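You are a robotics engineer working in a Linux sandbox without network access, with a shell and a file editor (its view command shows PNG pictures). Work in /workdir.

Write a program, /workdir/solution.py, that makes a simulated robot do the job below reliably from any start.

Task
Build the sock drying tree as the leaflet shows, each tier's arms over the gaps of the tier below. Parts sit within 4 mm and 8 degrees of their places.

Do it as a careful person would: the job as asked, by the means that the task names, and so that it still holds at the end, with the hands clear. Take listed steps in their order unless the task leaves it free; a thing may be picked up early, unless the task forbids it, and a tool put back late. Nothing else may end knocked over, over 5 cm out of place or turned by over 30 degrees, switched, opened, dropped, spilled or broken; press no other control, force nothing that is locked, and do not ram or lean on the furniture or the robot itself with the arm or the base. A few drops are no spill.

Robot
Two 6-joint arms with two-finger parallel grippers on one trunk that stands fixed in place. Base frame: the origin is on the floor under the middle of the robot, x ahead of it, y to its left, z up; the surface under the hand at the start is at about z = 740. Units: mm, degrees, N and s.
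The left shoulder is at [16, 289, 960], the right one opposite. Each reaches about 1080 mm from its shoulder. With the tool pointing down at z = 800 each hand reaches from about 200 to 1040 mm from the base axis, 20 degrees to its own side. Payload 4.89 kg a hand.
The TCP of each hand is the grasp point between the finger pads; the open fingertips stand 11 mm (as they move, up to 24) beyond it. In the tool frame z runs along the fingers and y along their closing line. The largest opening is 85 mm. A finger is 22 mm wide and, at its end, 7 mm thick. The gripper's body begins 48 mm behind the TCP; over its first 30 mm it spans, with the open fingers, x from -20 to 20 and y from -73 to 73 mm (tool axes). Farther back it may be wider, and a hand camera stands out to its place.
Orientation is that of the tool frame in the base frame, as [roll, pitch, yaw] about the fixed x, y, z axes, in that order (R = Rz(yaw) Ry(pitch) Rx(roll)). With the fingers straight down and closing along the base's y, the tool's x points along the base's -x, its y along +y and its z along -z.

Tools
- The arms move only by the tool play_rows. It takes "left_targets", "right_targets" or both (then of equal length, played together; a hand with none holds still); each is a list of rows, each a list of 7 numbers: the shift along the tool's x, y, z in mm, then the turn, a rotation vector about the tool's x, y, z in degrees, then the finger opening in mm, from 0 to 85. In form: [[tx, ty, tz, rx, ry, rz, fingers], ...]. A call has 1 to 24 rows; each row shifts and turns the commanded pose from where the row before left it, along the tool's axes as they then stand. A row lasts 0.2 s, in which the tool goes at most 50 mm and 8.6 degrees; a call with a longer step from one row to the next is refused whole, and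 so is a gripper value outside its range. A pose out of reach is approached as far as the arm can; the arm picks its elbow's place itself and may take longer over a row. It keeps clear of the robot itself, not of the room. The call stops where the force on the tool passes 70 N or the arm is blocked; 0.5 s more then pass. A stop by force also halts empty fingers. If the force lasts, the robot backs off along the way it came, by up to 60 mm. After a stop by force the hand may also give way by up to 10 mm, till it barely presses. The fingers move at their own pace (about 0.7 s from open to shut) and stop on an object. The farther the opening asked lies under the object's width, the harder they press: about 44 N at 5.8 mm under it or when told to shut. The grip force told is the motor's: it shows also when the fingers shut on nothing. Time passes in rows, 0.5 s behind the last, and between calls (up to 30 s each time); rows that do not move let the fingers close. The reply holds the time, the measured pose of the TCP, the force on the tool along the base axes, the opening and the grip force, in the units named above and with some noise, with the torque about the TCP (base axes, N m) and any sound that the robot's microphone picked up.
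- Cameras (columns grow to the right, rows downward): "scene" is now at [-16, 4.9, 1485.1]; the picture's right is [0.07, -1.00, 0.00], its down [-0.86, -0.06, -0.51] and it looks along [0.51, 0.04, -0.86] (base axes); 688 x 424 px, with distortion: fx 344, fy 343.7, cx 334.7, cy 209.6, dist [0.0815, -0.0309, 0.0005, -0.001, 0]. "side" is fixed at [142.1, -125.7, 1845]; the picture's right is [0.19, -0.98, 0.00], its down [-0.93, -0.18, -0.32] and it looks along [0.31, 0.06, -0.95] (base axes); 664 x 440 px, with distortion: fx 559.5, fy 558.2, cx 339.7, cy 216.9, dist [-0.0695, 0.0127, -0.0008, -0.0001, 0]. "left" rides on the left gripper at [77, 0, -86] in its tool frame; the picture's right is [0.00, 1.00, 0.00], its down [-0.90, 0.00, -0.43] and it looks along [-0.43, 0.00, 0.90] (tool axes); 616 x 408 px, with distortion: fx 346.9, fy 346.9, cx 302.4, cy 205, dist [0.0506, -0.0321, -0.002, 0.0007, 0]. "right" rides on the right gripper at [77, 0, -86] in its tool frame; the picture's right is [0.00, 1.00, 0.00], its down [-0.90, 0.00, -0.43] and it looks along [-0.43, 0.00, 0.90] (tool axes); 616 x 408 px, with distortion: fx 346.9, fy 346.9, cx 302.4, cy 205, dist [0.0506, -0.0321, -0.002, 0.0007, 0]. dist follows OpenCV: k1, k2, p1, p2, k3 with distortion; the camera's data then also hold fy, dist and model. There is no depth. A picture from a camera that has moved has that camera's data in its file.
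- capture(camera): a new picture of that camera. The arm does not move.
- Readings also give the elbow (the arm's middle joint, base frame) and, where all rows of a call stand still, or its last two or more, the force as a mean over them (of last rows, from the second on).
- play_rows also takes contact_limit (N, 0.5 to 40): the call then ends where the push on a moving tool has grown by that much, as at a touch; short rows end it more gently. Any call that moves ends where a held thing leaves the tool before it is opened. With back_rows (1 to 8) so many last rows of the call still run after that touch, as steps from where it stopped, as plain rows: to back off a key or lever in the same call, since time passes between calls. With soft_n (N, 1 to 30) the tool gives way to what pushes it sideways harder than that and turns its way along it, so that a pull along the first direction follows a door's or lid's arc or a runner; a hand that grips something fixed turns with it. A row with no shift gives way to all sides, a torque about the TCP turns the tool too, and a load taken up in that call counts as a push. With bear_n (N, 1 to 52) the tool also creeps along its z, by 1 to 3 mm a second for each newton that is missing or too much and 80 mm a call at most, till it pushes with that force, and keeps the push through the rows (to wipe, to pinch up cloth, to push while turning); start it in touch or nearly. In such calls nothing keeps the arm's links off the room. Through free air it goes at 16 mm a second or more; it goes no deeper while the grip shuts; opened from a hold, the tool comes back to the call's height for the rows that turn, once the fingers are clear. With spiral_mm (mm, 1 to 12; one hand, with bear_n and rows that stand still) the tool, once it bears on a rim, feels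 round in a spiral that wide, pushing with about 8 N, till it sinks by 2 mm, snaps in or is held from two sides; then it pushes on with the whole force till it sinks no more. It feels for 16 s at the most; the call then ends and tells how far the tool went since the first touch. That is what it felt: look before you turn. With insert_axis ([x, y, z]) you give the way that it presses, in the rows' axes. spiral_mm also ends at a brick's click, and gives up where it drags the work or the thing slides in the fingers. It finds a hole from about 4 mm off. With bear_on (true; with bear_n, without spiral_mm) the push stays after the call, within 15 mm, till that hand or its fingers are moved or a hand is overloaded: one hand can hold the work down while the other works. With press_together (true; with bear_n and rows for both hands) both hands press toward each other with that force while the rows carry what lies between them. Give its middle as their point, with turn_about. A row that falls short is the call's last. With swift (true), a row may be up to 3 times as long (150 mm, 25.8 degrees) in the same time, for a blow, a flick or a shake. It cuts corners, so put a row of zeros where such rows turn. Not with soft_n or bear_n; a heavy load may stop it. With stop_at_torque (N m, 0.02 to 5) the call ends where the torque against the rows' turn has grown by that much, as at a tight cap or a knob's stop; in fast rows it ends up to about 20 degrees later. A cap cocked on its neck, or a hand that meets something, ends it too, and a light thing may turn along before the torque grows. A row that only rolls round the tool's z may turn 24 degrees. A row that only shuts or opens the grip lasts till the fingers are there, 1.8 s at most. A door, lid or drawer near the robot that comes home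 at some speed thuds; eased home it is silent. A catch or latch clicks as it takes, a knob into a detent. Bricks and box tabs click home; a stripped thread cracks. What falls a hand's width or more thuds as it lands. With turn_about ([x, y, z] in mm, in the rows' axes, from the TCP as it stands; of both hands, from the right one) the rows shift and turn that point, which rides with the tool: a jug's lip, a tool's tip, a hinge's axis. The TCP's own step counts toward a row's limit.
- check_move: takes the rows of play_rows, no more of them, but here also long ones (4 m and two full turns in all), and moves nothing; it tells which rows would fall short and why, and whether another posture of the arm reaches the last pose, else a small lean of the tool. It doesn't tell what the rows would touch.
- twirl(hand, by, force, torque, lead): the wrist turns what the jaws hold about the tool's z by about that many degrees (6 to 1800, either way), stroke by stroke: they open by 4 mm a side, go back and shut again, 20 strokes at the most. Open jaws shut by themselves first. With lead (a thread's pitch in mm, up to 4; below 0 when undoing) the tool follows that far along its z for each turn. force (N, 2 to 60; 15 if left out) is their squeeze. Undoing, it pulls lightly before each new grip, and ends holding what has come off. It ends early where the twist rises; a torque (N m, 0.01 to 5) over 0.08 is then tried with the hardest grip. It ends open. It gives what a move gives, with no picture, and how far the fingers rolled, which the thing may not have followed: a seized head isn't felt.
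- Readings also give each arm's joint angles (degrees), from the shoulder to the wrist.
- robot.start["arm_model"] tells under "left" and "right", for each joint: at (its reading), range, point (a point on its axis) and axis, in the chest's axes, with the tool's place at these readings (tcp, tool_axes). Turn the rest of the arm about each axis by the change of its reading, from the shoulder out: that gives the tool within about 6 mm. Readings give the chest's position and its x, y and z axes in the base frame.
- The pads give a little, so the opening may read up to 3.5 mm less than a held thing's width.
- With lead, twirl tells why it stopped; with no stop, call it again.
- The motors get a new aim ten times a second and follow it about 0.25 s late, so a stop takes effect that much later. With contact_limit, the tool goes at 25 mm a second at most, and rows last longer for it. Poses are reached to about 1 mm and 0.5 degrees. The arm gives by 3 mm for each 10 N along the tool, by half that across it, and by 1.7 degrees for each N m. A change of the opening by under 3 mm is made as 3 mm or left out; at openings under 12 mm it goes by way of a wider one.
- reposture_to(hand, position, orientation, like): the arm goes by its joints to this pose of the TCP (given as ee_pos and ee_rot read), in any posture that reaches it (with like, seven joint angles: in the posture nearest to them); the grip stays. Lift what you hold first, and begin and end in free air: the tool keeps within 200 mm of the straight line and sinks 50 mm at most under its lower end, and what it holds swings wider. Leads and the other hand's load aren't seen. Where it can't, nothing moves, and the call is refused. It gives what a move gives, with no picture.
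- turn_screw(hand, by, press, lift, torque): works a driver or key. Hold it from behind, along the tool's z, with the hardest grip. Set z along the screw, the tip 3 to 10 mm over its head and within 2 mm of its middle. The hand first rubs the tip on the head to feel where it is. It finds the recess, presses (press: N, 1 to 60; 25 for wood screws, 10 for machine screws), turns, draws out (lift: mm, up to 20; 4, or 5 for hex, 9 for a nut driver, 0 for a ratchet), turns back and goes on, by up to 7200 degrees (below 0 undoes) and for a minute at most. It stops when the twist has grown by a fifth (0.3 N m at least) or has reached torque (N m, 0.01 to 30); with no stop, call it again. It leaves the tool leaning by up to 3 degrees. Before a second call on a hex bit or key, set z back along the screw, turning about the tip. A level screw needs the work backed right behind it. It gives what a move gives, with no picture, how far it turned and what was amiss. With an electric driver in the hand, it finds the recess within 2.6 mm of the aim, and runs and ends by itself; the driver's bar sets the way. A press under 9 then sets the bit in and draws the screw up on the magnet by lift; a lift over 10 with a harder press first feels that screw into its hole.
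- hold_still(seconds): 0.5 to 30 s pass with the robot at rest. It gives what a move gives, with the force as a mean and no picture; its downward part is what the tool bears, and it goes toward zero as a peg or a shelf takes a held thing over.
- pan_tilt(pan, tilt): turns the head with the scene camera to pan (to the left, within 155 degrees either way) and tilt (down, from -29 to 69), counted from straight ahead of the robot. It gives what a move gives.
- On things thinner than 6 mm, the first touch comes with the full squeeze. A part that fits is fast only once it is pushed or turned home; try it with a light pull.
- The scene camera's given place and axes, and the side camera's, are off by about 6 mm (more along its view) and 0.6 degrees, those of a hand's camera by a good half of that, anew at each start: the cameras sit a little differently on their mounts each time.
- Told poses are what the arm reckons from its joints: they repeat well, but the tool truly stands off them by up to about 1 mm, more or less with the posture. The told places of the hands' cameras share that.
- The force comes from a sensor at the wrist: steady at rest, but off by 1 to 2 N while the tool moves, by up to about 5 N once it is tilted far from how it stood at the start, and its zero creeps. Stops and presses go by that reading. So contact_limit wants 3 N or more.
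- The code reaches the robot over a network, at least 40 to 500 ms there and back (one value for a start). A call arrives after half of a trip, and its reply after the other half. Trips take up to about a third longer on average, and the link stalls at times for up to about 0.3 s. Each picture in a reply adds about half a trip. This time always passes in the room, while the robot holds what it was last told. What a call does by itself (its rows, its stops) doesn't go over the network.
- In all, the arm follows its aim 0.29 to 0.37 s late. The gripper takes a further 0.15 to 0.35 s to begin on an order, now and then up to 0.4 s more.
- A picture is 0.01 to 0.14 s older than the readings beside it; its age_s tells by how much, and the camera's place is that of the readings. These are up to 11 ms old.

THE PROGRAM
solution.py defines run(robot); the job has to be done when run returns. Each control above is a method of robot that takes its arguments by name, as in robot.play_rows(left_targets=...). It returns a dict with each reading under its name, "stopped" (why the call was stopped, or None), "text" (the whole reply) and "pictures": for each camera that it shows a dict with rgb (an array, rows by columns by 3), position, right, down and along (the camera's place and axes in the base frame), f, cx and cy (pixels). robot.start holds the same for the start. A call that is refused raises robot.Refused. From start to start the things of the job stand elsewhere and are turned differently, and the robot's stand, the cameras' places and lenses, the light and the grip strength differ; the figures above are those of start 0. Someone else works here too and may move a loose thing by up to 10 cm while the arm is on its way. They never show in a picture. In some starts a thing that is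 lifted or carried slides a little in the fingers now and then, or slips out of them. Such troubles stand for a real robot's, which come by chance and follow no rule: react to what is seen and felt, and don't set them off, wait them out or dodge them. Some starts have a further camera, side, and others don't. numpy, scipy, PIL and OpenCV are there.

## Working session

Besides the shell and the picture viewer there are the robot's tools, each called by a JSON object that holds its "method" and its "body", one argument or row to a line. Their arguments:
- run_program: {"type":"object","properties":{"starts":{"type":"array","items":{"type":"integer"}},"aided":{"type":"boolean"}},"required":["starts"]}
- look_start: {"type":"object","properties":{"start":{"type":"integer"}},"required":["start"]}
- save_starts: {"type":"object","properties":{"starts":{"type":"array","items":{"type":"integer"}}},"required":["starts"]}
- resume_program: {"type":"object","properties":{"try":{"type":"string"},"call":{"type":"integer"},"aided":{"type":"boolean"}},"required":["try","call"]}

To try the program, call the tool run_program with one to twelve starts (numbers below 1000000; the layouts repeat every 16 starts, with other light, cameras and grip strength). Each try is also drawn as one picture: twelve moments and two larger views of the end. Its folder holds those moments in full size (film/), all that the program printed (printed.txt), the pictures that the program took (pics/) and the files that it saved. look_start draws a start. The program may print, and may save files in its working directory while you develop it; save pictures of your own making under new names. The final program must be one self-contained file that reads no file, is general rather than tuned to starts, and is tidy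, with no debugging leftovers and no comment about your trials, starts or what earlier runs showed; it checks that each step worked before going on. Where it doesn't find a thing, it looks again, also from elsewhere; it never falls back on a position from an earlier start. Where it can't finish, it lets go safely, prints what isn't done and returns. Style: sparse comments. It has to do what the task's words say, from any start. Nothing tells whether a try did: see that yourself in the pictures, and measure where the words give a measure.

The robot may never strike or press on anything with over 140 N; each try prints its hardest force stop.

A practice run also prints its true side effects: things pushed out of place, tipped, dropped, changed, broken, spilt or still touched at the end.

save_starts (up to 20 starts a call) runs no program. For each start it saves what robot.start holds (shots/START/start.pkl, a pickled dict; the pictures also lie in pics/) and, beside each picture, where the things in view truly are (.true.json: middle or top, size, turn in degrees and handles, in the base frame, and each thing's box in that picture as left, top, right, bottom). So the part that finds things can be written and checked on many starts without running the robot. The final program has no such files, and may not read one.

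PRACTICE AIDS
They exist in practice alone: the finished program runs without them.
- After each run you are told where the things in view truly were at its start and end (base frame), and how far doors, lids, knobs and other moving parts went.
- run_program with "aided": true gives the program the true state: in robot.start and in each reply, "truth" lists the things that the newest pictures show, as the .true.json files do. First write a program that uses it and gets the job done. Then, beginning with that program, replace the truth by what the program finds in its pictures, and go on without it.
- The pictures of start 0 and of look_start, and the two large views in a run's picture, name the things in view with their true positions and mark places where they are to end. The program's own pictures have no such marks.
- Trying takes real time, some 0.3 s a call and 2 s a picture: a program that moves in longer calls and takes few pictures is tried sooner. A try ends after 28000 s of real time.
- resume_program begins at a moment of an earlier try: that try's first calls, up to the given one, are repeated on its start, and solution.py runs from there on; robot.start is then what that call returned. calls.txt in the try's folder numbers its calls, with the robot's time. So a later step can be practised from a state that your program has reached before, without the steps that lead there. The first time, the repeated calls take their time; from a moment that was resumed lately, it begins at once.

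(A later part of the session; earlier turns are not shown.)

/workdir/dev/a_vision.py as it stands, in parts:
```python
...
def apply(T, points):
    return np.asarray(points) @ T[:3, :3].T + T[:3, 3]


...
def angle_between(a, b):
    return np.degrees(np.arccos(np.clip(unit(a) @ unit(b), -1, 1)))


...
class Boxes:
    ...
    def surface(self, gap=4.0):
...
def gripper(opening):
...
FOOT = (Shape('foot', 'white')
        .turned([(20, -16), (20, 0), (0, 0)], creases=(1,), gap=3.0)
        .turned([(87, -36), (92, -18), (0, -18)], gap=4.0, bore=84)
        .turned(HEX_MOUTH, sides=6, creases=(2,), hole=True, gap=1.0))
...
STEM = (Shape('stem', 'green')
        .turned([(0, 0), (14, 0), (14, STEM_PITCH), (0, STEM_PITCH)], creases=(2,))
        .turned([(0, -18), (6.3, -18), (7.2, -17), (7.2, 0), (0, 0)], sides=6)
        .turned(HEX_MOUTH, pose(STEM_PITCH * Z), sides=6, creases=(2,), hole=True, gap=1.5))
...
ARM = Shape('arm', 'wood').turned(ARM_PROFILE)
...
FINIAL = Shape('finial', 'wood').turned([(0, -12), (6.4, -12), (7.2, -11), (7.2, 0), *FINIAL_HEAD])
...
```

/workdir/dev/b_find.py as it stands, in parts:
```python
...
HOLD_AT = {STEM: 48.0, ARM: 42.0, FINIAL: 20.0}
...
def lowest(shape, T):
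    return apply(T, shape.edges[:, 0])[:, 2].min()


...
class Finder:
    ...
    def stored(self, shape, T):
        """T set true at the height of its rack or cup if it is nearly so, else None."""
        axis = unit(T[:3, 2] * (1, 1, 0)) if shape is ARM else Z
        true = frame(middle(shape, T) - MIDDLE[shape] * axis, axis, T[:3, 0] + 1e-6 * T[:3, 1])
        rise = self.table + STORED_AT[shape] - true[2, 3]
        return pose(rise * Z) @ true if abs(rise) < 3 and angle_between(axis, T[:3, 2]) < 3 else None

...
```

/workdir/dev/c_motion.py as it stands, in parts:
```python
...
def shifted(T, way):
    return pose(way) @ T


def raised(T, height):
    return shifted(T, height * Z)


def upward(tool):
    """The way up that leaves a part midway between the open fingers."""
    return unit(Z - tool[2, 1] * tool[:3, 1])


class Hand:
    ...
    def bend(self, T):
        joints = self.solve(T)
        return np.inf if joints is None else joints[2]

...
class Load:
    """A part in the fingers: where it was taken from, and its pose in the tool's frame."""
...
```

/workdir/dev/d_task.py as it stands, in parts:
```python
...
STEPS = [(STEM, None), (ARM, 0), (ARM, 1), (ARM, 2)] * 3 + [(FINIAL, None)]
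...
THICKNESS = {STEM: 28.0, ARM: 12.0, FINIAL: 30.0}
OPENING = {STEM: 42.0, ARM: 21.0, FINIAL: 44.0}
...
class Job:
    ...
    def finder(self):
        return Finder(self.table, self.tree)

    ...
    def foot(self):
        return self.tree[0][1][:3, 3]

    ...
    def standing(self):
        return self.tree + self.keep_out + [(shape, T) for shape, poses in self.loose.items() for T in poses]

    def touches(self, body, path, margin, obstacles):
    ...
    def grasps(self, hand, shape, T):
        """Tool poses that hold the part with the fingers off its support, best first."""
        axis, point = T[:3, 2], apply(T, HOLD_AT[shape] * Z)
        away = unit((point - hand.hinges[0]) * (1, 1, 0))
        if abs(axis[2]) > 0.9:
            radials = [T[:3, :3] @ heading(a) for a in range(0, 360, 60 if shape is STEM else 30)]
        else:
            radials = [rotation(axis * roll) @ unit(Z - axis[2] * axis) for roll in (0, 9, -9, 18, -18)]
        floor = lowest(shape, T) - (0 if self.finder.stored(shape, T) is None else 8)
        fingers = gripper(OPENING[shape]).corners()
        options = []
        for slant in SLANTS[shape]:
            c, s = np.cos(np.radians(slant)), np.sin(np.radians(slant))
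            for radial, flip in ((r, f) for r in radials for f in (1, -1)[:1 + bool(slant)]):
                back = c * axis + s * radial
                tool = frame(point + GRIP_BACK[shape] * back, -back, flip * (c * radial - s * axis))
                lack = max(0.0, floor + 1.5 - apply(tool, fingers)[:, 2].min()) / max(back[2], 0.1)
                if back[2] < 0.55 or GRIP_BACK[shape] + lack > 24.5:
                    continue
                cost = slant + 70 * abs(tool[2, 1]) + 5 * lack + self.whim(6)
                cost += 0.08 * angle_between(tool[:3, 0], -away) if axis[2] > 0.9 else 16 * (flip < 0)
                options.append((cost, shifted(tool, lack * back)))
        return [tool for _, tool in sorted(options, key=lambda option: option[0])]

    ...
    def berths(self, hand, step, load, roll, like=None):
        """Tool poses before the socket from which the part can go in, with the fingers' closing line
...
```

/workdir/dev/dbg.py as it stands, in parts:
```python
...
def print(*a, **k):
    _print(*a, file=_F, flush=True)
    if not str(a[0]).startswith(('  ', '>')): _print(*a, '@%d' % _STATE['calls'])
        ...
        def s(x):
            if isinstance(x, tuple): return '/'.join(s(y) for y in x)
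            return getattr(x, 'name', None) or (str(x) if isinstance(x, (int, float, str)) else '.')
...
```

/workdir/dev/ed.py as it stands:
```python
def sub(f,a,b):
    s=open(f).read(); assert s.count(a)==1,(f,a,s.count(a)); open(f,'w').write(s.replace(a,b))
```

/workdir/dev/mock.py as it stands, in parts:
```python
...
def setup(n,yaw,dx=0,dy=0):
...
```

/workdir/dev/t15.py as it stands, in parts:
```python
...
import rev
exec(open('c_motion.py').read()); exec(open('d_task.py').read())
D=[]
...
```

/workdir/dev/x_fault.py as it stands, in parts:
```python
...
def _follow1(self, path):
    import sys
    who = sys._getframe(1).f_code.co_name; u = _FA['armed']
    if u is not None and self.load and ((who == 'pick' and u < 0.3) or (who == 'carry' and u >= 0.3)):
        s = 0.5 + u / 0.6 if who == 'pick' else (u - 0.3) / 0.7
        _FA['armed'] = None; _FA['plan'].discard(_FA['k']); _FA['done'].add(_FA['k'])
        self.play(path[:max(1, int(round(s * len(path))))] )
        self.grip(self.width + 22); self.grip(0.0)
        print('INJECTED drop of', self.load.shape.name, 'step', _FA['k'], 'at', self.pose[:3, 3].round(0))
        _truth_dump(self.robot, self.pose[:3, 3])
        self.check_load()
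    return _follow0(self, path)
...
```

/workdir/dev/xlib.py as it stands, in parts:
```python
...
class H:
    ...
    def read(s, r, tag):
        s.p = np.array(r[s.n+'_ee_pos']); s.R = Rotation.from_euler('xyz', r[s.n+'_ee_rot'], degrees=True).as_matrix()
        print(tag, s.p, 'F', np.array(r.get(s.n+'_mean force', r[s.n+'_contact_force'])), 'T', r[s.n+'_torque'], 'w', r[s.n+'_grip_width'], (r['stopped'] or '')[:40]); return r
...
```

```bash
cd /workdir/dev; cat > why.py <<'EOF'
"""why.py RUN/START fit# step : why a stray (pose of that logged fit) has no plan"""
import sys,collections
exec(open('/workdir/dev/mock.py').read().split("if __name__")[0])
import glob
def state(r,n,k):
    a,_,b=r.partition('/'); D='/workdir/runs/%03d_start%s'%(int(a),b); L=pickle.load(open(D+'/fits.pkl','rb')); e=L[n]
    SH={s.name:s for s in (FOOT,STEM,ARM,FINIAL)}
    job=setup(int(b)%16,0); job.tree=[(SH[s],T) for s,T in e['standing'] if s in SH]; job.table=job.foot[2]-36
    g=e['guesses'][0]; shape=SH[g['name']]; job.loose={STEM:[],ARM:[],FINIAL:[]}; job.loose[shape]=[g['pose']]
    return job,shape,g['pose']
if __name__=='__main__':
    job,shape,T=state(sys.argv[1],int(sys.argv[2]),0); step=STEPS[int(sys.argv[3])]
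    print('foot',job.foot,'table',job.table,'part',T[:3,3],T[:3,2].round(2).tolist(),'lowest',lowest(shape,T),len(job.tree),'leaflet',job.keep_out[0][1][:3,3])
    for hand in job.hands:
        for g in job.grasps(hand,shape,T):
            down = [shifted(g, h * upward(g)) for h in (60, 40, 25, 15, 7, 0)]; body=gripper(OPENING[shape]).surface(3)
            why=[s.name if hasattr(s,'name') else 'leaflet' for s,P in job.standing() if job.touches(body,[raised(D,0) for D in down],0.5,[(s,P)]) and min(apply(D,body)[:,2].min() for D in down)>job.table+.5]
            load=Load(shape,T,g,THICKNESS[shape])
            print(hand.name[0],'slant',round(angle_between(-g[:3,2],T[:3,2])),'roll %.2f'%g[2,1],'back %.1f'%np.linalg.norm(g[:3,3]-apply(T,HOLD_AT[shape]*Z)),'low %.1f'%(apply(g,body)[:,2].min()-job.table),'bend',[round(min(999,hand.bend(P))) for P in (g,down[0],raised(g,120),raised(g,180))],why,'berth',next(job.berths(hand,step,load,16),None) is not None)
EOF
python3 why.py 027/1006 206 1 | head -40; python3 why.py 027/1001 224 1 | head -30
```

```text
foot [486.2  84.  777.3] table 741.2916803465388 part [506.3 -64.4 746.8] [0.99, -0.17, 0.0] lowest 738.1318958988317 2 leaflet [674.   0. 740.]
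l slant 45 roll 0.00 back 21.6 low -1.7 bend [40, 38, 33, 24] [] berth True
l slant 55 roll 0.00 back 20.6 low -1.7 bend [54, 52, 48, 42] [] berth True
l slant 65 roll 0.00 back 19.6 low -1.7 bend [66, 64, 61, 55] [] berth True
l slant 78 roll -0.00 back 18.2 low -1.7 bend [79, 78, 74, 70] [] berth True
l slant 45 roll 0.00 back 21.6 low -1.7 bend [999, 999, 999, 999] [] berth True
l slant 90 roll 0.00 back 16.7 low -1.7 bend [90, 88, 85, 81] [] berth True
l slant 55 roll -0.00 back 20.6 low -1.7 bend [54, 52, 48, 42] [] berth True
l slant 65 roll -0.00 back 19.6 low -1.7 bend [66, 64, 61, 55] [] berth True
l slant 78 roll 0.00 back 18.2 low -1.7 bend [79, 78, 74, 70] [] berth True
l slant 55 roll -0.16 back 23.9 low -1.7 bend [59, 58, 53, 48] [] berth True
l slant 55 roll 0.16 back 23.9 low -1.7 bend [47, 43, 40, 33] [] berth True
l slant 65 roll 0.16 back 22.6 low -1.7 bend [60, 56, 54, 48] [] berth True
l slant 65 roll -0.16 back 22.6 low -1.7 bend [71, 70, 66, 61] [] berth True
l slant 90 roll 0.00 back 16.7 low -1.7 bend [90, 88, 85, 81] [] berth True
l slant 78 roll 0.16 back 20.9 low -1.7 bend [74, 70, 68, 63] [] berth True
l slant 78 roll -0.16 back 20.9 low -1.7 bend [84, 83, 79, 75] [] berth True
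l slant 90 roll 0.16 back 19.4 low -1.7 bend [84, 81, 80, 75] [] berth True
l slant 90 roll -0.16 back 19.4 low -1.7 bend [94, 94, 90, 86] [] berth True
l slant 55 roll 0.16 back 23.9 low -1.7 bend [999, 999, 999, 999] [] berth True
l slant 55 roll -0.16 back 23.9 low -1.7 bend [47, 43, 40, 33] [] berth True
l slant 65 roll -0.16 back 22.6 low -1.7 bend [60, 56, 54, 48] [] berth True
l slant 65 roll 0.16 back 22.6 low -1.7 bend [999, 999, 999, 999] [] berth True
l slant 110 roll -0.00 back 19.1 low -1.7 bend [103, 102, 100, 97] [] berth True
l slant 78 roll -0.16 back 20.9 low -1.7 bend [74, 70, 68, 63] [] berth True
l slant 78 roll 0.16 back 20.9 low -1.7 bend [84, 83, 79, 75] [] berth True
l slant 90 roll -0.16 back 19.4 low -1.7 bend [84, 81, 80, 75] [] berth True
l slant 90 roll 0.16 back 19.4 low -1.7 bend [94, 94, 90, 86] [] berth True
l slant 78 roll 0.31 back 23.6 low -1.7 bend [67, 62, 61, 56] [] berth True
l slant 78 roll -0.31 back 23.6 low -1.7 bend [88, 89, 84, 80] [] berth True
l slant 110 roll 0.00 back 19.1 low -1.7 bend [103, 102, 100, 97] [] berth True
l slant 90 roll 0.31 back 22.0 low -1.7 bend [78, 74, 74, 69] [] berth True
l slant 90 roll -0.31 back 22.0 low -1.7 bend [98, 99, 95, 91] [] berth True
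l slant 110 roll 0.16 back 22.0 low -1.7 bend [98, 96, 95, 92] [] berth True
l slant 110 roll -0.16 back 22.0 low -1.7 bend [107, 107, 104, 101] [] berth True
l slant 78 roll -0.31 back 23.6 low -1.7 bend [67, 62, 61, 56] [] berth True
l slant 78 roll 0.31 back 23.6 low -1.7 bend [999, 999, 999, 999] [] berth True
l slant 90 roll -0.31 back 22.0 low -1.7 bend [78, 74, 74, 69] [] berth True
l slant 90 roll 0.31 back 22.0 low -1.7 bend [98, 99, 95, 91] [] berth True
l slant 110 roll -0.16 back 22.0 low -1.7 bend [98, 96, 95, 92] [] berth True
foot [505.4  50.9 777.4] table 741.4436971825658 part [552.8 -28.7 745.9] [0.9, 0.44, 0.03] lowest 739.2773665226268 2 leaflet [729.  12. 740.]
l slant 45 roll 0.00 back 22.9 low -0.7 bend [66, 64, 62, 57] [] berth True
l slant 55 roll 0.00 back 21.8 low -0.7 bend [73, 72, 68, 64] [] berth True
l slant 65 roll 0.00 back 20.6 low -0.7 bend [80, 78, 75, 70] [] berth True
l slant 78 roll 0.00 back 19.1 low -0.7 bend [87, 85, 82, 77] [] berth True
l slant 45 roll -0.00 back 22.9 low -0.7 bend [66, 64, 62, 57] [] berth True
l slant 90 roll 0.00 back 17.9 low -0.7 bend [92, 90, 88, 83] [] berth True
l slant 55 roll -0.00 back 21.8 low -0.7 bend [73, 72, 68, 64] [] berth True
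l slant 65 roll -0.00 back 20.6 low -0.7 bend [80, 78, 75, 70] [] berth True
l slant 78 roll 0.00 back 19.1 low -0.7 bend [87, 85, 82, 77] [] berth True
l slant 65 roll 0.16 back 23.6 low -0.7 bend [71, 67, 65, 61] [] berth True
l slant 65 roll -0.16 back 23.6 low -0.7 bend [87, 87, 82, 78] [] berth True
l slant 90 roll 0.00 back 17.9 low -0.7 bend [92, 90, 88, 83] [] berth True
l slant 78 roll 0.16 back 21.8 low -0.7 bend [78, 74, 73, 68] [] berth True
l slant 78 roll -0.16 back 21.8 low -0.7 bend [94, 94, 90, 86] [] berth True
l slant 90 roll 0.16 back 20.6 low -0.7 bend [84, 80, 79, 74] [] berth True
l slant 90 roll -0.16 back 20.6 low -0.7 bend [99, 99, 95, 91] [] berth True
l slant 65 roll -0.16 back 23.6 low -0.7 bend [71, 67, 65, 61] [] berth True
l slant 65 roll 0.16 back 23.6 low -0.7 bend [87, 87, 82, 78] [] berth True
l slant 110 roll -0.00 back 20.4 low -0.7 bend [98, 97, 95, 92] [] berth True
l slant 78 roll -0.16 back 21.8 low -0.7 bend [78, 74, 73, 68] [] berth True
l slant 78 roll 0.16 back 21.8 low -0.7 bend [94, 94, 90, 86] [] berth True
l slant 90 roll -0.16 back 20.6 low -0.7 bend [84, 80, 79, 74] [] berth True
l slant 90 roll 0.16 back 20.6 low -0.7 bend [99, 99, 95, 91] [] berth True
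l slant 110 roll 0.00 back 20.4 low -0.7 bend [98, 97, 95, 92] [] berth True
l slant 90 roll 0.31 back 23.3 low -0.7 bend [75, 69, 69, 64] [] berth True
l slant 90 roll -0.31 back 23.3 low -0.7 bend [106, 108, 102, 99] [] berth True
l slant 110 roll 0.16 back 23.3 low -0.7 bend [91, 88, 88, 84] [] berth True
l slant 110 roll -0.16 back 23.3 low -0.7 bend [104, 105, 102, 99] [] berth True
l slant 90 roll -0.31 back 23.3 low -0.7 bend [75, 69, 69, 64] [] berth True
```

```bash
cd /workdir/runs; for d in 01[3-7]_* 027*; do n=$(grep -c "^Setback" $d/log.txt 2>/dev/null); [ "$n" != 0 ] && [ -n "$n" ] && echo "$d: $(grep -h "^Setback\|^INJ" $d/log.txt | cut -c1-48 | sed 's/Setback: the //;s/INJECTED drop of/INJ/;s/ step.*//' | uniq -c | awk '{$1=$1};1' | tr '\n' ';' | cut -c1-400)"; done
```

```text
014_start6: 1 finial is not where it was.;7 right hand has no clear way.;
015_start3: 1 finial is not where it was.;
015_start9: 2 finial is not where it was.;
016_start30: 1 foot is not where it was.;
017_start35: 10 foot is not where it was.;
017_start40: 2 tree is not where it was.;1 arm needs another grip.;2 tree is not where it was.;1 arm needs another grip.;2 tree is not where it was.;1 arm needs another grip.;1 tree is not where it was.;
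027_start1001: 1 INJ stem;1 stem slipped out.;1 INJ arm;1 arm slipped out.;1 INJ arm;1 arm slipped out.;1 INJ stem;1 stem slipped out.;1 INJECTION test done;
027_start1002: 1 INJ stem;1 stem slipped out.;1 INJ arm;1 arm slipped out.;1 INJ arm;1 arm slipped out.;1 INJ stem;1 stem slipped out.;1 INJECTION test done;
027_start1004: 1 INJ stem;1 stem slipped out.;1 INJ arm;1 arm slipped out.;1 INJ arm;1 arm slipped out.;1 INJ stem;1 stem slipped out.;1 INJECTION test done;
027_start1006: 1 INJ stem;1 stem slipped out.;1 INJ arm;1 arm slipped out.;9 arm is out of reach.;
027_start35: 1 stem slipped out.;1 INJ stem;1 stem slipped out.;1 INJ arm;1 arm slipped out.;1 INJ arm;1 arm slipped out.;4 fingers met something beside the ar;1 stem slipped out.;1 INJ stem;1 stem slipped out.;1 INJECTION test done;
027_start37: 1 INJ stem;1 stem slipped out.;1 tree is not where it was.;1 INJ arm;1 arm slipped out.;1 INJ arm;1 arm slipped out.;1 INJ stem;1 stem slipped out.;1 INJECTION test done;
```

```bash
cd /workdir/runs; sed -n 114,127p 027_start35/log.txt | cut -c1-220; sed -n 895,909p 027_start35/log.txt | cut -c1-220; sed -n 520,540p 027_start35/log.txt | cut -c1-200
```

```text
> watch right stem/. . t=111 call=52 cpu=26
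   play r 19  [ 412.8 -149.9  878.3] e [0.2 0.4 0.8] 0.3 F [-1.  -1.4 -1.1] w 85.3 
> pick left stem . . t=116 call=54 cpu=26
   fit#88 fit stem 0.86/368 [350.6, 292.0, 764.5] d[-0.6, 0.5, 0.8, -0.1, -0.1, -0.0] 
   fit#89 fit stem 0.86/368 [350.6, 292.0, 764.5] d[-0.6, 0.5, 0.8, -0.1, -0.1, -0.0] 
   play l 4  [350.8 292.4 852.3] e [ 0.3  0.3 -0.2] 0.3 F [-0.1  0.2  0. ] w 42.1 
   play l 10 {'contact_limit': 8} [350.9 292.5 826.2] e [ 0.4  0.4 -0.3] 0.3 F [-0.2  0.1 -0.3] w 42.1 
   play l 3  [350.8 292.5 826.2] e [ 0.3  0.4 -0.3] 0.2 F [-0.3  0.   0.1] w 28.1 
   extra: ['stopped in row 7 (left hand): the held thing left the tool; the commanded pose is now the measured one']
   play l 9  [350.6 292.5 871.4] e [  0.1   0.4 -25.1] 0.2 F [-0.4  0.1 -0.6] w 0.0 stopped in row 7 (left hand): the held thing left the tool; the commanded pose is now the measured one
  !! pick the stem slipped out
  !! add the stem slipped out
Setback: the stem slipped out.
> recover t=127 call=59 cpu=27
   play l 23  [441.3 386.6 885. ] e [ 0.2  0.1 -0.7] 0.3 F [ 0.8 -0.6 -0.3] w 42.1 
> watch right stem/. . t=1045 call=418 cpu=227
   play r 19  [ 412.6 -150.8  938.8] e [ 0.4 -1.   0.2] 0.1 F [-1.4 -1.3 -0.6] w 85.3 
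> pick left stem . . t=1052 call=420 cpu=227
   fit#550 fit stem 0.89/368 [440.5, 386.2, 764.3] d[-0.7, -0.3, 0.6, -0.0, -0.2, -0.1] 
   fit#551 fit stem 0.88/368 [440.5, 386.2, 764.3] d[-0.7, -0.3, 0.6, -0.0, -0.2, -0.1] 
   play l 4  [439.6 386.2 851.6] e [-0.7 -0.1 -0.7] 0.2 F [ 0.3 -0.7  0.1] w 42.1 
   play l 10 {'contact_limit': 8} [440.5 386.3 825.5] e [ 0.1  0.  -0.8] 0.2 F [ 0.  -0.7  0.1] w 42.1 
   play l 3  [440.5 386.3 825.7] e [ 0.1  0.  -0.6] 0.2 F [ 0.  -0.6  0.4] w 28.1 
   extra: ['stopped in row 9 (left hand): the held thing left the tool; the commanded pose is now the measured one']
   play l 9  [440.1 386.3 895.3] e [-0.3  0.  -1. ] 0.2 F [ 0.1 -0.2 -0.4] w 0.0 stopped in row 9 (left hand): the held thing left the tool; the commanded pose is now the measured one
  !! pick the stem slipped out
  !! add the stem slipped out
Setback: the stem slipped out.
> recover t=1063 call=425 cpu=228
   fit#301 fit arm 0.58/136 [461.3, -119.3, 758.6] d[-0.0, 0.1, 0.2, -0.0, -0.0, -0.0] 
   fit#302 fit arm 0.87/177 [513.5, -56.1, 747.9] d[0.1, 0.1, 1.1, 0.0, -0.0, 0.0] 
   fit#303 fit arm 0.87/260 [513.5, -56.0, 748.2] d[0.0, 0.0, 0.1, 0.2, -0.2, -0.0] 
   play r 11  [ 380.1 -141.5  830.7] e [0.1 0.4 0.6] 0.3 F [-1.  -1.3  0.6] w 21.3 
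> watch left arm/2 . t=661 call=270 cpu=124
   play l 12  [339.1  96.  939.9] e [-0.2  0.9  0. ] 0.1 F [-0.3 -1.3  0.1] w 85.3 
> pick right arm . . t=665 call=272 cpu=124
   fit#304 fit arm 0.93/138 [405.4, -97.3, 761.4] d[0.6, 1.8, 0.4, 0.0, -0.0, 0.0] 
   fit#305 fit arm 0.92/138 [405.4, -97.3, 761.4] d[0.6, 1.8, 0.4, 0.0, -0.0, 0.0] 
   fit#306 fit arm 0.81/66 [405.4, -97.2, 761.5] d[0.2, 0.0, -0.1, 0.0, -0.0, -0.0] 
   fit#307 fit arm 0.27/68 [363.4, -169.6, 753.8] d[0.0, -0.0, 0.1, 0.0, 0.0, 0.0] 
   fit#308 fit arm 0.93/138 [405.4, -97.3, 761.7] d[-0.0, -0.1, 0.2, -0.0, 0.0, -0.0] 
   play r 4  [ 379.9 -139.8  797.2] e [-0.7  0.2  0.3] 0.2 F [-1.2 -1.3  0.3] w 21.3 
   extra: ["stopped in row 10 (right hand): the force on the tool changed by as much as was asked; the commanded pose now lies on the row's line, as far along as the tool got"]
   play r 10 {'contact_limit': 8} [ 380.4 -140.   776.3] e [-0.2 -0.   5.4] 0.3 F [-1.1 -2.1  0.9] w 21.3 stopped in row 10 (right hand): the force on the tool changed by as much as was asked; the com
   play r 5  [ 380.1 -139.8  826.3] e [-0.4  0.3  0. ] 0.0 F [-0.5 -1.  -0.3] w 21.3 
  !! pick the fingers met something beside the arm
  !! add the fingers met something beside the arm
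Setback: the fingers met something beside the arm.
> recover t=674 call=276 cpu=125
> locate_tree right t=677 call=278 cpu=125
```

```bash
cd /workdir/runs; sed -n '638,$p' 027_start37/log.txt | grep -v "play\|socket" | cut -c1-130 | awk '/^>/ || ($4+0>0.62)' | head -70
```

```text
> recover t=638 call=324 cpu=139
> locate_tree right t=644 call=328 cpu=139
> find_foot right . t=652 call=333 cpu=139
   fit#376 fit_foot foot 0.93/154 [553.3, -135.0, 777.2] d[0.3, -0.1, -0.1, 0.0, 0.1, 0.0] 
   fit#381 locate_tree stem 0.75/312 [553.0, -135.1, 777.4] d[-0.2, -0.1, 0.2, 0.1, 0.1, 29.8] 
   fit#382 locate_tree stem 0.75/312 [553.0, -135.0, 777.4] d[-0.3, -0.0, 0.2, 0.1, 0.0, 14.8] 
   fit#383 locate_tree stem 0.75/312 [553.0, -135.0, 777.4] d[-0.3, -0.0, 0.2, 0.1, 0.0, -0.2] 
   fit#384 locate_tree stem 0.75/312 [553.0, -135.0, 777.3] d[-0.3, 0.0, 0.2, 0.1, -0.0, -15.2] 
   fit#385 locate_tree stem 0.75/312 [553.0, -135.0, 777.3] d[-0.3, 0.0, 0.2, 0.1, -0.0, -30.1] 
> add stem/. t=655 call=336 cpu=143
> find stem t=655 call=336 cpu=143
> inspect stem . t=662 call=339 cpu=143
   fit#401 fit stem 0.90/395 [527.0, 216.2, 765.2] d[7.3, 8.6, -5.9, 4.6, 6.3, 11.3] 
> inspect stem . t=671 call=345 cpu=156
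   fit#437 fit stem 0.86/296 [526.0, 215.4, 764.6] d[4.3, 6.8, 14.1, 17.9, -15.8, -0.5] 
> inspect stem . t=693 call=351 cpu=179
   fit#441 fit stem 0.87/698 [527.4, 216.9, 765.7] d[0.1, 1.9, 2.3, 4.2, -0.1, 13.1] 
   fit#455 fit stem 0.83/391 [481.7, 1.1, 778.9] d[1.5, 1.2, -11.7, -0.5, -8.6, 7.5] 
> watch right stem/. . t=746 call=360 cpu=191
> pick left stem . . t=750 call=362 cpu=191
   fit#456 fit stem 0.90/325 [527.7, 216.2, 764.4] d[0.2, -0.7, 0.9, 0.0, 0.0, 0.0] 
   fit#457 fit stem 0.90/325 [527.7, 216.3, 764.4] d[0.2, -0.7, 0.9, 0.0, 0.0, 0.0] 
> carry left stem/. . t=760 call=367 cpu=192
   fit#458 fit_top stem 0.84/246 [553.4, -136.0, 777.2] d[0.3, -0.8, 0.1, 0.2, 0.2, -0.3] 
> insert left stem/. t=765 call=370 cpu=193
   fit#459 fit_top stem 0.84/488 [553.1, -135.4, 777.0] d[0.0, -0.3, -0.2, 0.1, 0.1, 0.3] 
   fit#460 fit_at_tree stem 0.83/505 [555.6, -134.9, 871.1] d[-1.1, -0.1, 0.6, 0.2, 0.2, 0.3] | stem 0.83/499 [553.0, -135.6, 777.
   fit#461 fit_at_tree stem 0.83/505 [555.6, -134.9, 871.1] d[-1.1, -0.1, 0.6, 0.2, 0.2, 0.3] | stem 0.84/499 [553.0, -135.6, 777.
> let_go left 44.0 t=772 call=373 cpu=195
> confirm stem/. 0.5/0.5/4/1.5/1.5/2 t=776 call=375 cpu=195
   fit#462 fit_top stem 0.79/341 [553.1, -135.7, 777.0] d[0.1, -0.1, -0.1, -0.0, 0.1, -0.3] 
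   fit#463 fit_at_tree stem 0.86/599 [553.1, -135.8, 837.3] d[-0.4, -0.2, 0.3, -0.1, -0.3, 0.3] | stem 0.79/340 [553.2, -135.7, 77
   fit#464 fit_at_tree stem 0.85/599 [553.2, -135.8, 837.3] d[-0.4, -0.2, 0.3, -0.1, -0.3, 0.3] | stem 0.79/340 [553.3, -135.7, 77
```

```bash
cd /workdir/dev; python3 - <<'EOF'
from ed import sub
sub('d_task.py',"floor = lowest(shape, T) - (0 if self.finder.stored(shape, T) is None else 8)","floor = max(self.table, lowest(shape, T) - (0 if self.finder.stored(shape, T) is None else 8))")
EOF
python3 why.py 027/37 455 4 | head -40; sed -n '638,$p' ../runs/027_start37/log.txt | grep -v "play\|socket" | cut -c1-100 | sed -n 14,90p | awk '{print $1,$3,$4,$5,$6,$7}' | tr '\n' ';'; S=400 C=2 python3 rev.py 027/37 401 455
```

```text
foot [ 553.3 -135.2  776.9] table 740.8936871185768 part [481.7   1.1 778.9] [0.3, -0.87, -0.4] lowest 742.0840387412507 5 leaflet [765.  11. 740.]
l slant 60 roll 0.00 back 14.0 low 6.9 bend [46, 44, 41, 35] ['foot', 'stem', 'arm', 'arm', 'arm'] berth True
l slant 60 roll 0.14 back 14.0 low 3.0 bend [51, 50, 46, 41] ['foot', 'stem', 'arm', 'arm'] berth True
l slant 60 roll -0.14 back 14.0 low 3.0 bend [41, 38, 35, 28] ['foot', 'stem', 'arm', 'arm', 'arm'] berth True
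l slant 72 roll -0.00 back 14.0 low 7.4 bend [61, 59, 56, 50] ['stem', 'arm', 'arm'] berth True
l slant 72 roll 0.14 back 14.0 low 3.5 bend [65, 64, 60, 56] ['stem', 'arm', 'arm'] berth True
l slant 72 roll -0.14 back 14.0 low 3.5 bend [56, 54, 51, 45] ['foot', 'stem', 'arm', 'arm'] berth True
l slant 72 roll 0.00 back 14.0 low 7.4 bend [61, 59, 56, 50] ['stem', 'arm', 'arm'] berth False
l slant 72 roll -0.14 back 14.0 low 3.5 bend [65, 64, 60, 56] ['stem', 'arm', 'arm'] berth False
l slant 72 roll 0.14 back 14.0 low 3.5 bend [56, 54, 51, 45] ['stem', 'arm', 'arm', 'arm'] berth False
l slant 60 roll 0.00 back 20.6 low 2.7 bend [44, 42, 38, 32] ['foot', 'stem', 'arm', 'arm', 'arm'] berth True
l slant 60 roll 0.28 back 19.9 low 2.7 bend [53, 54, 49, 44] ['foot', 'stem', 'arm', 'arm'] berth True
l slant 60 roll -0.28 back 19.9 low 2.7 bend [32, 27, 25, 13] ['foot', 'stem', 'arm', 'arm', 'arm'] berth True
l slant 72 roll 0.28 back 17.9 low 2.7 bend [69, 69, 64, 60] ['stem', 'arm', 'arm', 'stem'] berth True
l slant 72 roll -0.28 back 17.9 low 2.7 bend [51, 47, 44, 38] ['foot', 'stem', 'arm', 'arm'] berth True
l slant 72 roll -0.28 back 17.9 low 2.7 bend [69, 999, 64, 60] ['stem', 'arm', 'arm', 'stem'] berth True
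l slant 72 roll 0.28 back 17.9 low 2.7 bend [51, 47, 44, 38] ['foot', 'stem', 'arm', 'arm'] berth True
l slant 135 roll 0.00 back 14.0 low 8.3 bend [115, 114, 112, 109] [] berth False
l slant 135 roll 0.14 back 14.0 low 4.4 bend [117, 117, 114, 111] [] berth False
l slant 135 roll -0.14 back 14.0 low 4.4 bend [113, 112, 110, 106] [] berth False
l slant 135 roll 0.00 back 14.0 low 8.3 bend [115, 114, 112, 109] [] berth False
l slant 135 roll -0.14 back 14.0 low 4.4 bend [117, 117, 114, 111] [] berth False
l slant 135 roll 0.14 back 14.0 low 4.4 bend [113, 112, 110, 106] [] berth False
l slant 135 roll 0.28 back 16.0 low 2.7 bend [119, 120, 117, 114] ['stem'] berth False
l slant 135 roll -0.28 back 16.0 low 2.7 bend [111, 109, 108, 104] ['stem'] berth False
l slant 135 roll -0.28 back 16.0 low 2.7 bend [119, 120, 117, 114] ['stem'] berth False
l slant 135 roll 0.28 back 16.0 low 2.7 bend [111, 109, 108, 104] ['stem'] berth False
r slant 60 roll 0.00 back 14.0 low 6.9 bend [118, 117, 116, 113] ['foot', 'stem', 'arm', 'arm', 'arm'] berth True
r slant 60 roll 0.14 back 14.0 low 3.0 bend [124, 125, 123, 120] ['foot', 'stem', 'arm', 'arm'] berth True
r slant 60 roll -0.14 back 14.0 low 3.0 bend [110, 108, 108, 105] ['foot', 'stem', 'arm', 'arm', 'arm'] berth True
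r slant 72 roll -0.00 back 14.0 low 7.4 bend [118, 117, 115, 111] ['stem', 'arm', 'arm'] berth True
r slant 72 roll 0.14 back 14.0 low 3.5 bend [124, 125, 122, 119] ['stem', 'arm', 'arm'] berth True
r slant 72 roll -0.14 back 14.0 low 3.5 bend [111, 108, 107, 103] ['foot', 'stem', 'arm', 'arm'] berth True
r slant 72 roll 0.00 back 14.0 low 7.4 bend [118, 117, 115, 111] ['stem', 'arm', 'arm'] berth True
r slant 72 roll -0.14 back 14.0 low 3.5 bend [124, 125, 122, 119] ['stem', 'arm', 'arm'] berth True
r slant 72 roll 0.14 back 14.0 low 3.5 bend [111, 108, 107, 103] ['stem', 'arm', 'arm', 'arm'] berth True
r slant 60 roll 0.00 back 20.6 low 2.7 bend [117, 117, 115, 112] ['foot', 'stem', 'arm', 'arm', 'arm'] berth True
r slant 60 roll 0.28 back 19.9 low 2.7 bend [129, 133, 129, 127] ['foot', 'stem', 'arm', 'arm'] berth True
r slant 60 roll -0.28 back 19.9 low 2.7 bend [102, 99, 100, 96] ['foot', 'stem', 'arm', 'arm', 'arm'] berth True
r slant 72 roll 0.28 back 17.9 low 2.7 bend [130, 133, 129, 126] ['stem', 'arm', 'arm', 'stem'] berth True
fit#384 stem 0.75/312 [553.0, -135.0, 777.3];fit#385 stem 0.75/312 [553.0, -135.0, 777.3];> stem/. t=655 call=336 cpu=143 ;> stem t=655 call=336 cpu=143 ;> stem . t=662 call=339 cpu=143;fit#386 stem 0.15/662 [479.2, -12.7, 763.1];fit#387 stem 0.17/673 [486.3, -11.7, 757.3];fit#388 stem 0.14/655 [479.2, -12.2, 763.9];fit#389 stem 0.19/705 [480.8, -16.6, 760.9];fit#390 stem 0.18/643 [479.4, -13.5, 765.6];fit#391 stem 0.18/646 [483.3, -14.8, 761.4];fit#392 stem 0.18/638 [479.5, -13.4, 763.0];fit#393 stem 0.21/636 [484.9, -11.2, 766.4];fit#394 stem 0.21/639 [499.7, -47.8, 748.5];fit#395 stem 0.29/644 [498.2, -43.6, 757.1];fit#396 stem 0.21/549 [478.1, 10.5, 737.8];fit#397 stem 0.22/555 [481.8, 9.4, 738.7];fit#398 stem 0.17/504 [516.3, 207.6,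 763.4];fit#399 stem 0.27/404 [534.0, 206.7, 772.9];fit#400 stem 0.17/469 [517.9, 207.4, 764.5];fit#401 stem 0.90/395 [527.0, 216.2, 765.2];> stem . t=671 call=345 cpu=156;fit#402 stem 0.16/674 [477.2, -23.0, 762.7];fit#403 stem 0.22/644 [481.1, -11.4, 761.2];fit#404 stem 0.19/691 [477.2, -21.6, 764.9];fit#405 stem 0.18/699 [478.3, -19.9, 763.9];fit#406 stem 0.18/734 [478.0, -22.7, 764.0];fit#407 stem 0.20/729 [475.6, -16.6, 759.9];fit#408 stem 0.19/727 [478.0, -23.7, 765.7];fit#409 stem 0.22/715 [479.8, -13.0, 759.5];fit#410 stem 0.22/666 [498.5, -46.5, 737.5];fit#411 stem 0.28/656 [496.1, -48.2, 741.0];fit#412 stem 0.27/652 [494.4, -51.0, 738.0];fit#413 stem 0.24/618 [493.2, -52.3, 736.2];fit#414 stem 0.26/447 [458.5, -32.4, 762.7];fit#415 stem 0.31/472 [461.0, -27.4, 760.3];fit#416 stem 0.26/507 [478.8, 9.2, 753.8];fit#417 stem 0.32/525 [479.3, 7.7, 761.9];fit#418 stem 0.27/402 [495.7, -40.3, 772.9];fit#419 stem 0.26/411 [494.8, -39.3, 774.0];fit#420 stem 0.20/311 [520.9, 187.0, 762.2];fit#421 stem 0.21/313 [506.9, 189.9, 762.2];fit#422 stem 0.15/319 [518.8, 184.7, 766.8];fit#423 stem 0.22/320 [504.9, 193.6, 763.5];fit#424 stem 0.15/282 [517.2, 184.2, 765.3];fit#425 stem 0.22/284 [506.3, 199.5, 768.3];fit#426 stem 0.16/333 [518.3, 183.8, 766.4];fit#427 stem 0.18/340 [512.6, 186.5, 759.4];fit#428 stem 0.31/294 [508.6, 199.5, 755.9];fit#429 stem 0.35/316 [507.4, 199.5, 757.2];fit#430 stem 0.31/177 [509.7, 199.4, 807.3];fit#431 stem 0.35/254 [512.5, 196.9, 804.6];fit#432 stem 0.29/228 [504.8, 199.3, 758.2];fit#433 stem 0.33/228 [508.7, 198.9, 755.6];fit#434 stem 0.30/244 [506.6, 193.2, 760.7];fit#435 stem 0.31/246 [507.3, 195.5, 759.0];fit#436 stem 0.38/282 [518.4, 207.9, 756.2];fit#437 stem 0.86/296 [526.0, 215.4, 764.6];> stem . t=693 call=351 cpu=179;fit#438 stem 0.34/675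 [527.8, 216.6, 764.2];fit#439 stem 0.44/659 [529.9, 214.1, 764.3];fit#440 stem 0.40/681 [527.8, 216.5, 764.0];fit#441 stem 0.87/698 [527.4, 216.9, 765.7];fit#442 stem 0.17/543 [481.8, 8.1, 763.6];fit#443 stem 0.22/535 [477.0, 5.3, 760.9];fit#444 stem 0.23/510 [481.5, 7.0, 765.4];fit#445 stem 0.21/480 [478.6, 2.0, 765.6];fit#446 stem 0.23/449 [480.9, 8.0, 766.8];fit#447 stem 0.22/494 [485.4, 5.2, 763.9];fit#448 stem 0.23/495 [482.0, 6.9, 764.6];fit#449 stem 0.26/432 [484.5, 1.0, 772.3];fit#450 stem 0.28/306 [486.2, -13.2, 803.6];fit#451 stem 0.31/308 [487.7, -14.4, 800.7];fit#452 stem 0.36/555 [497.6, -45.4, 760.9];fit#453 stem 0.37/585 [497.0, -47.7, 756.8];fit#454 stem 0.38/393 [482.2, 6.7, 788.7];fit#455 stem 0.83/391 [481.7, 1.1, 778.9];
```

View /tmp/v.png

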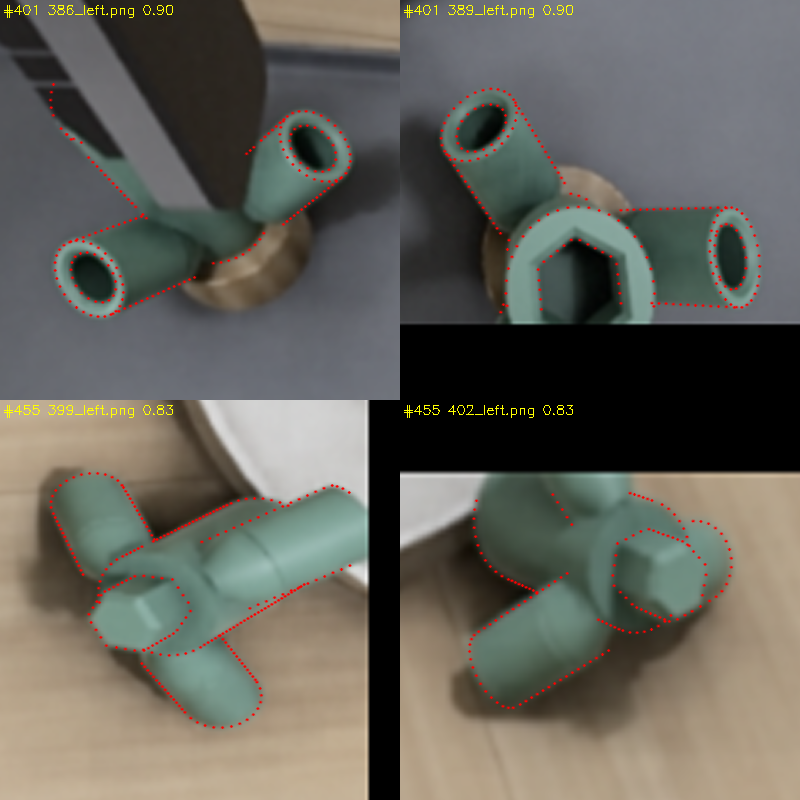

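```bash
cd /workdir/dev; S=300 C=4 H=70 python3 rev.py 027/37 395 397 411 415; cat t9.py drops.py | head -70
```

```text
from drops import *
from multiprocessing import Pool
D=load_drops()
TN={'arm':'wooden arm','stem':'tree stem','finial':'wooden finial'}
def one(i):
    d=D[i]; name=d['tag'].split()[2]; shape=SH[name]; V=[view_of(d),view_of(D[i+1])]; c=np.array(d['target']['centre'])
    F=Finder(d['table'],d['tree']); t0=time.process_time(); out=[]; ims=[]
    for m in F.marks(V[0],shape,(c[:2]-260,c[:2]+260)):
        g=F.best_at(V,shape,m); mid=apply(g.pose,{'arm':42,'stem':21,'finial':10}[name]*Z)
        t=min((t for t in d['truth']+D[i+1]['truth'] if TN[name] in t['name']),key=lambda t:np.linalg.norm(mid-t['centre']))
        e=np.linalg.norm(mid-t['centre']); ok=e<(12 if name=='stem' else 4) and abs(angle_between(g.pose[:3,2],Z)-t['tilt'])<5
        tgt=np.allclose(t['centre'],c,atol=2) and ok
        if name=='arm' and not ok and g.fit<.5: continue
        out.append(('*' if tgt else '+' if ok else '-')+'%.2f'%g.fit+('/%.2f/%.2f'%(g.ends,g.other) if g.ends else '')+('' if ok else '(e%d)'%e))
    return '%s %s %.0fs '%(d['run'][-2:],d['tag'],time.process_time()-t0)+' '.join(out)
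if __name__=='__main__':
    cv2.setNumThreads(1)
    with Pool(2) as p:
        for s in p.imap(one,[i for i,d in enumerate(D) if d['tag'][:2]=='a ' and (len(sys.argv)<2 or sys.argv[1] in d['tag'])]): print(s,flush=True)
"""drop dataset access"""
from tools import *
SH={s.name:s for s in (FOOT,STEM,ARM,FINIAL)}
def load_drops(pattern='0[1-9]*'):
    out=[]
    for f in sorted(glob.glob('/workdir/runs/%s/drops.pkl'%pattern)):
        for d in pickle.load(open(f,'rb')):
            d['run']=f.split('/')[-2]; d['tree']=[(SH[n],T) for n,T in d['tree']]; out.append(d)
    return out
def view_of(d):
    v=View(d['pic'],d['mount'],d['balance'],[(Boxes(b),T) for b,T in d['screens']] if d['cam']!='scene' else ())
    if d['cam']=='scene': v.pose=pose(d['shift'])@v.pose
    return v
def crop(v,p,half,out=200,label=''):
    c=v.pixels(np.array(p,float)); sc=out/2/half
    im=cv2.warpAffine(np.uint8(np.clip(v.rgb[:,:,::-1],0,255)),np.array([[sc,0,(half-c[0])*sc],[0,sc,(half-c[1])*sc]]),(out,out),flags=cv2.INTER_CUBIC)
    cv2.putText(im,label,(3,12),0,.4,(0,255,255),1); return im
if __name__=='__main__':
    D=load_drops()
    grid([crop(view_of(d),d['target']['centre'],100,240,d['run'][-2:]+' '+d['tag']) for d in D if d['tag'][:2]=='a '],6)
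```

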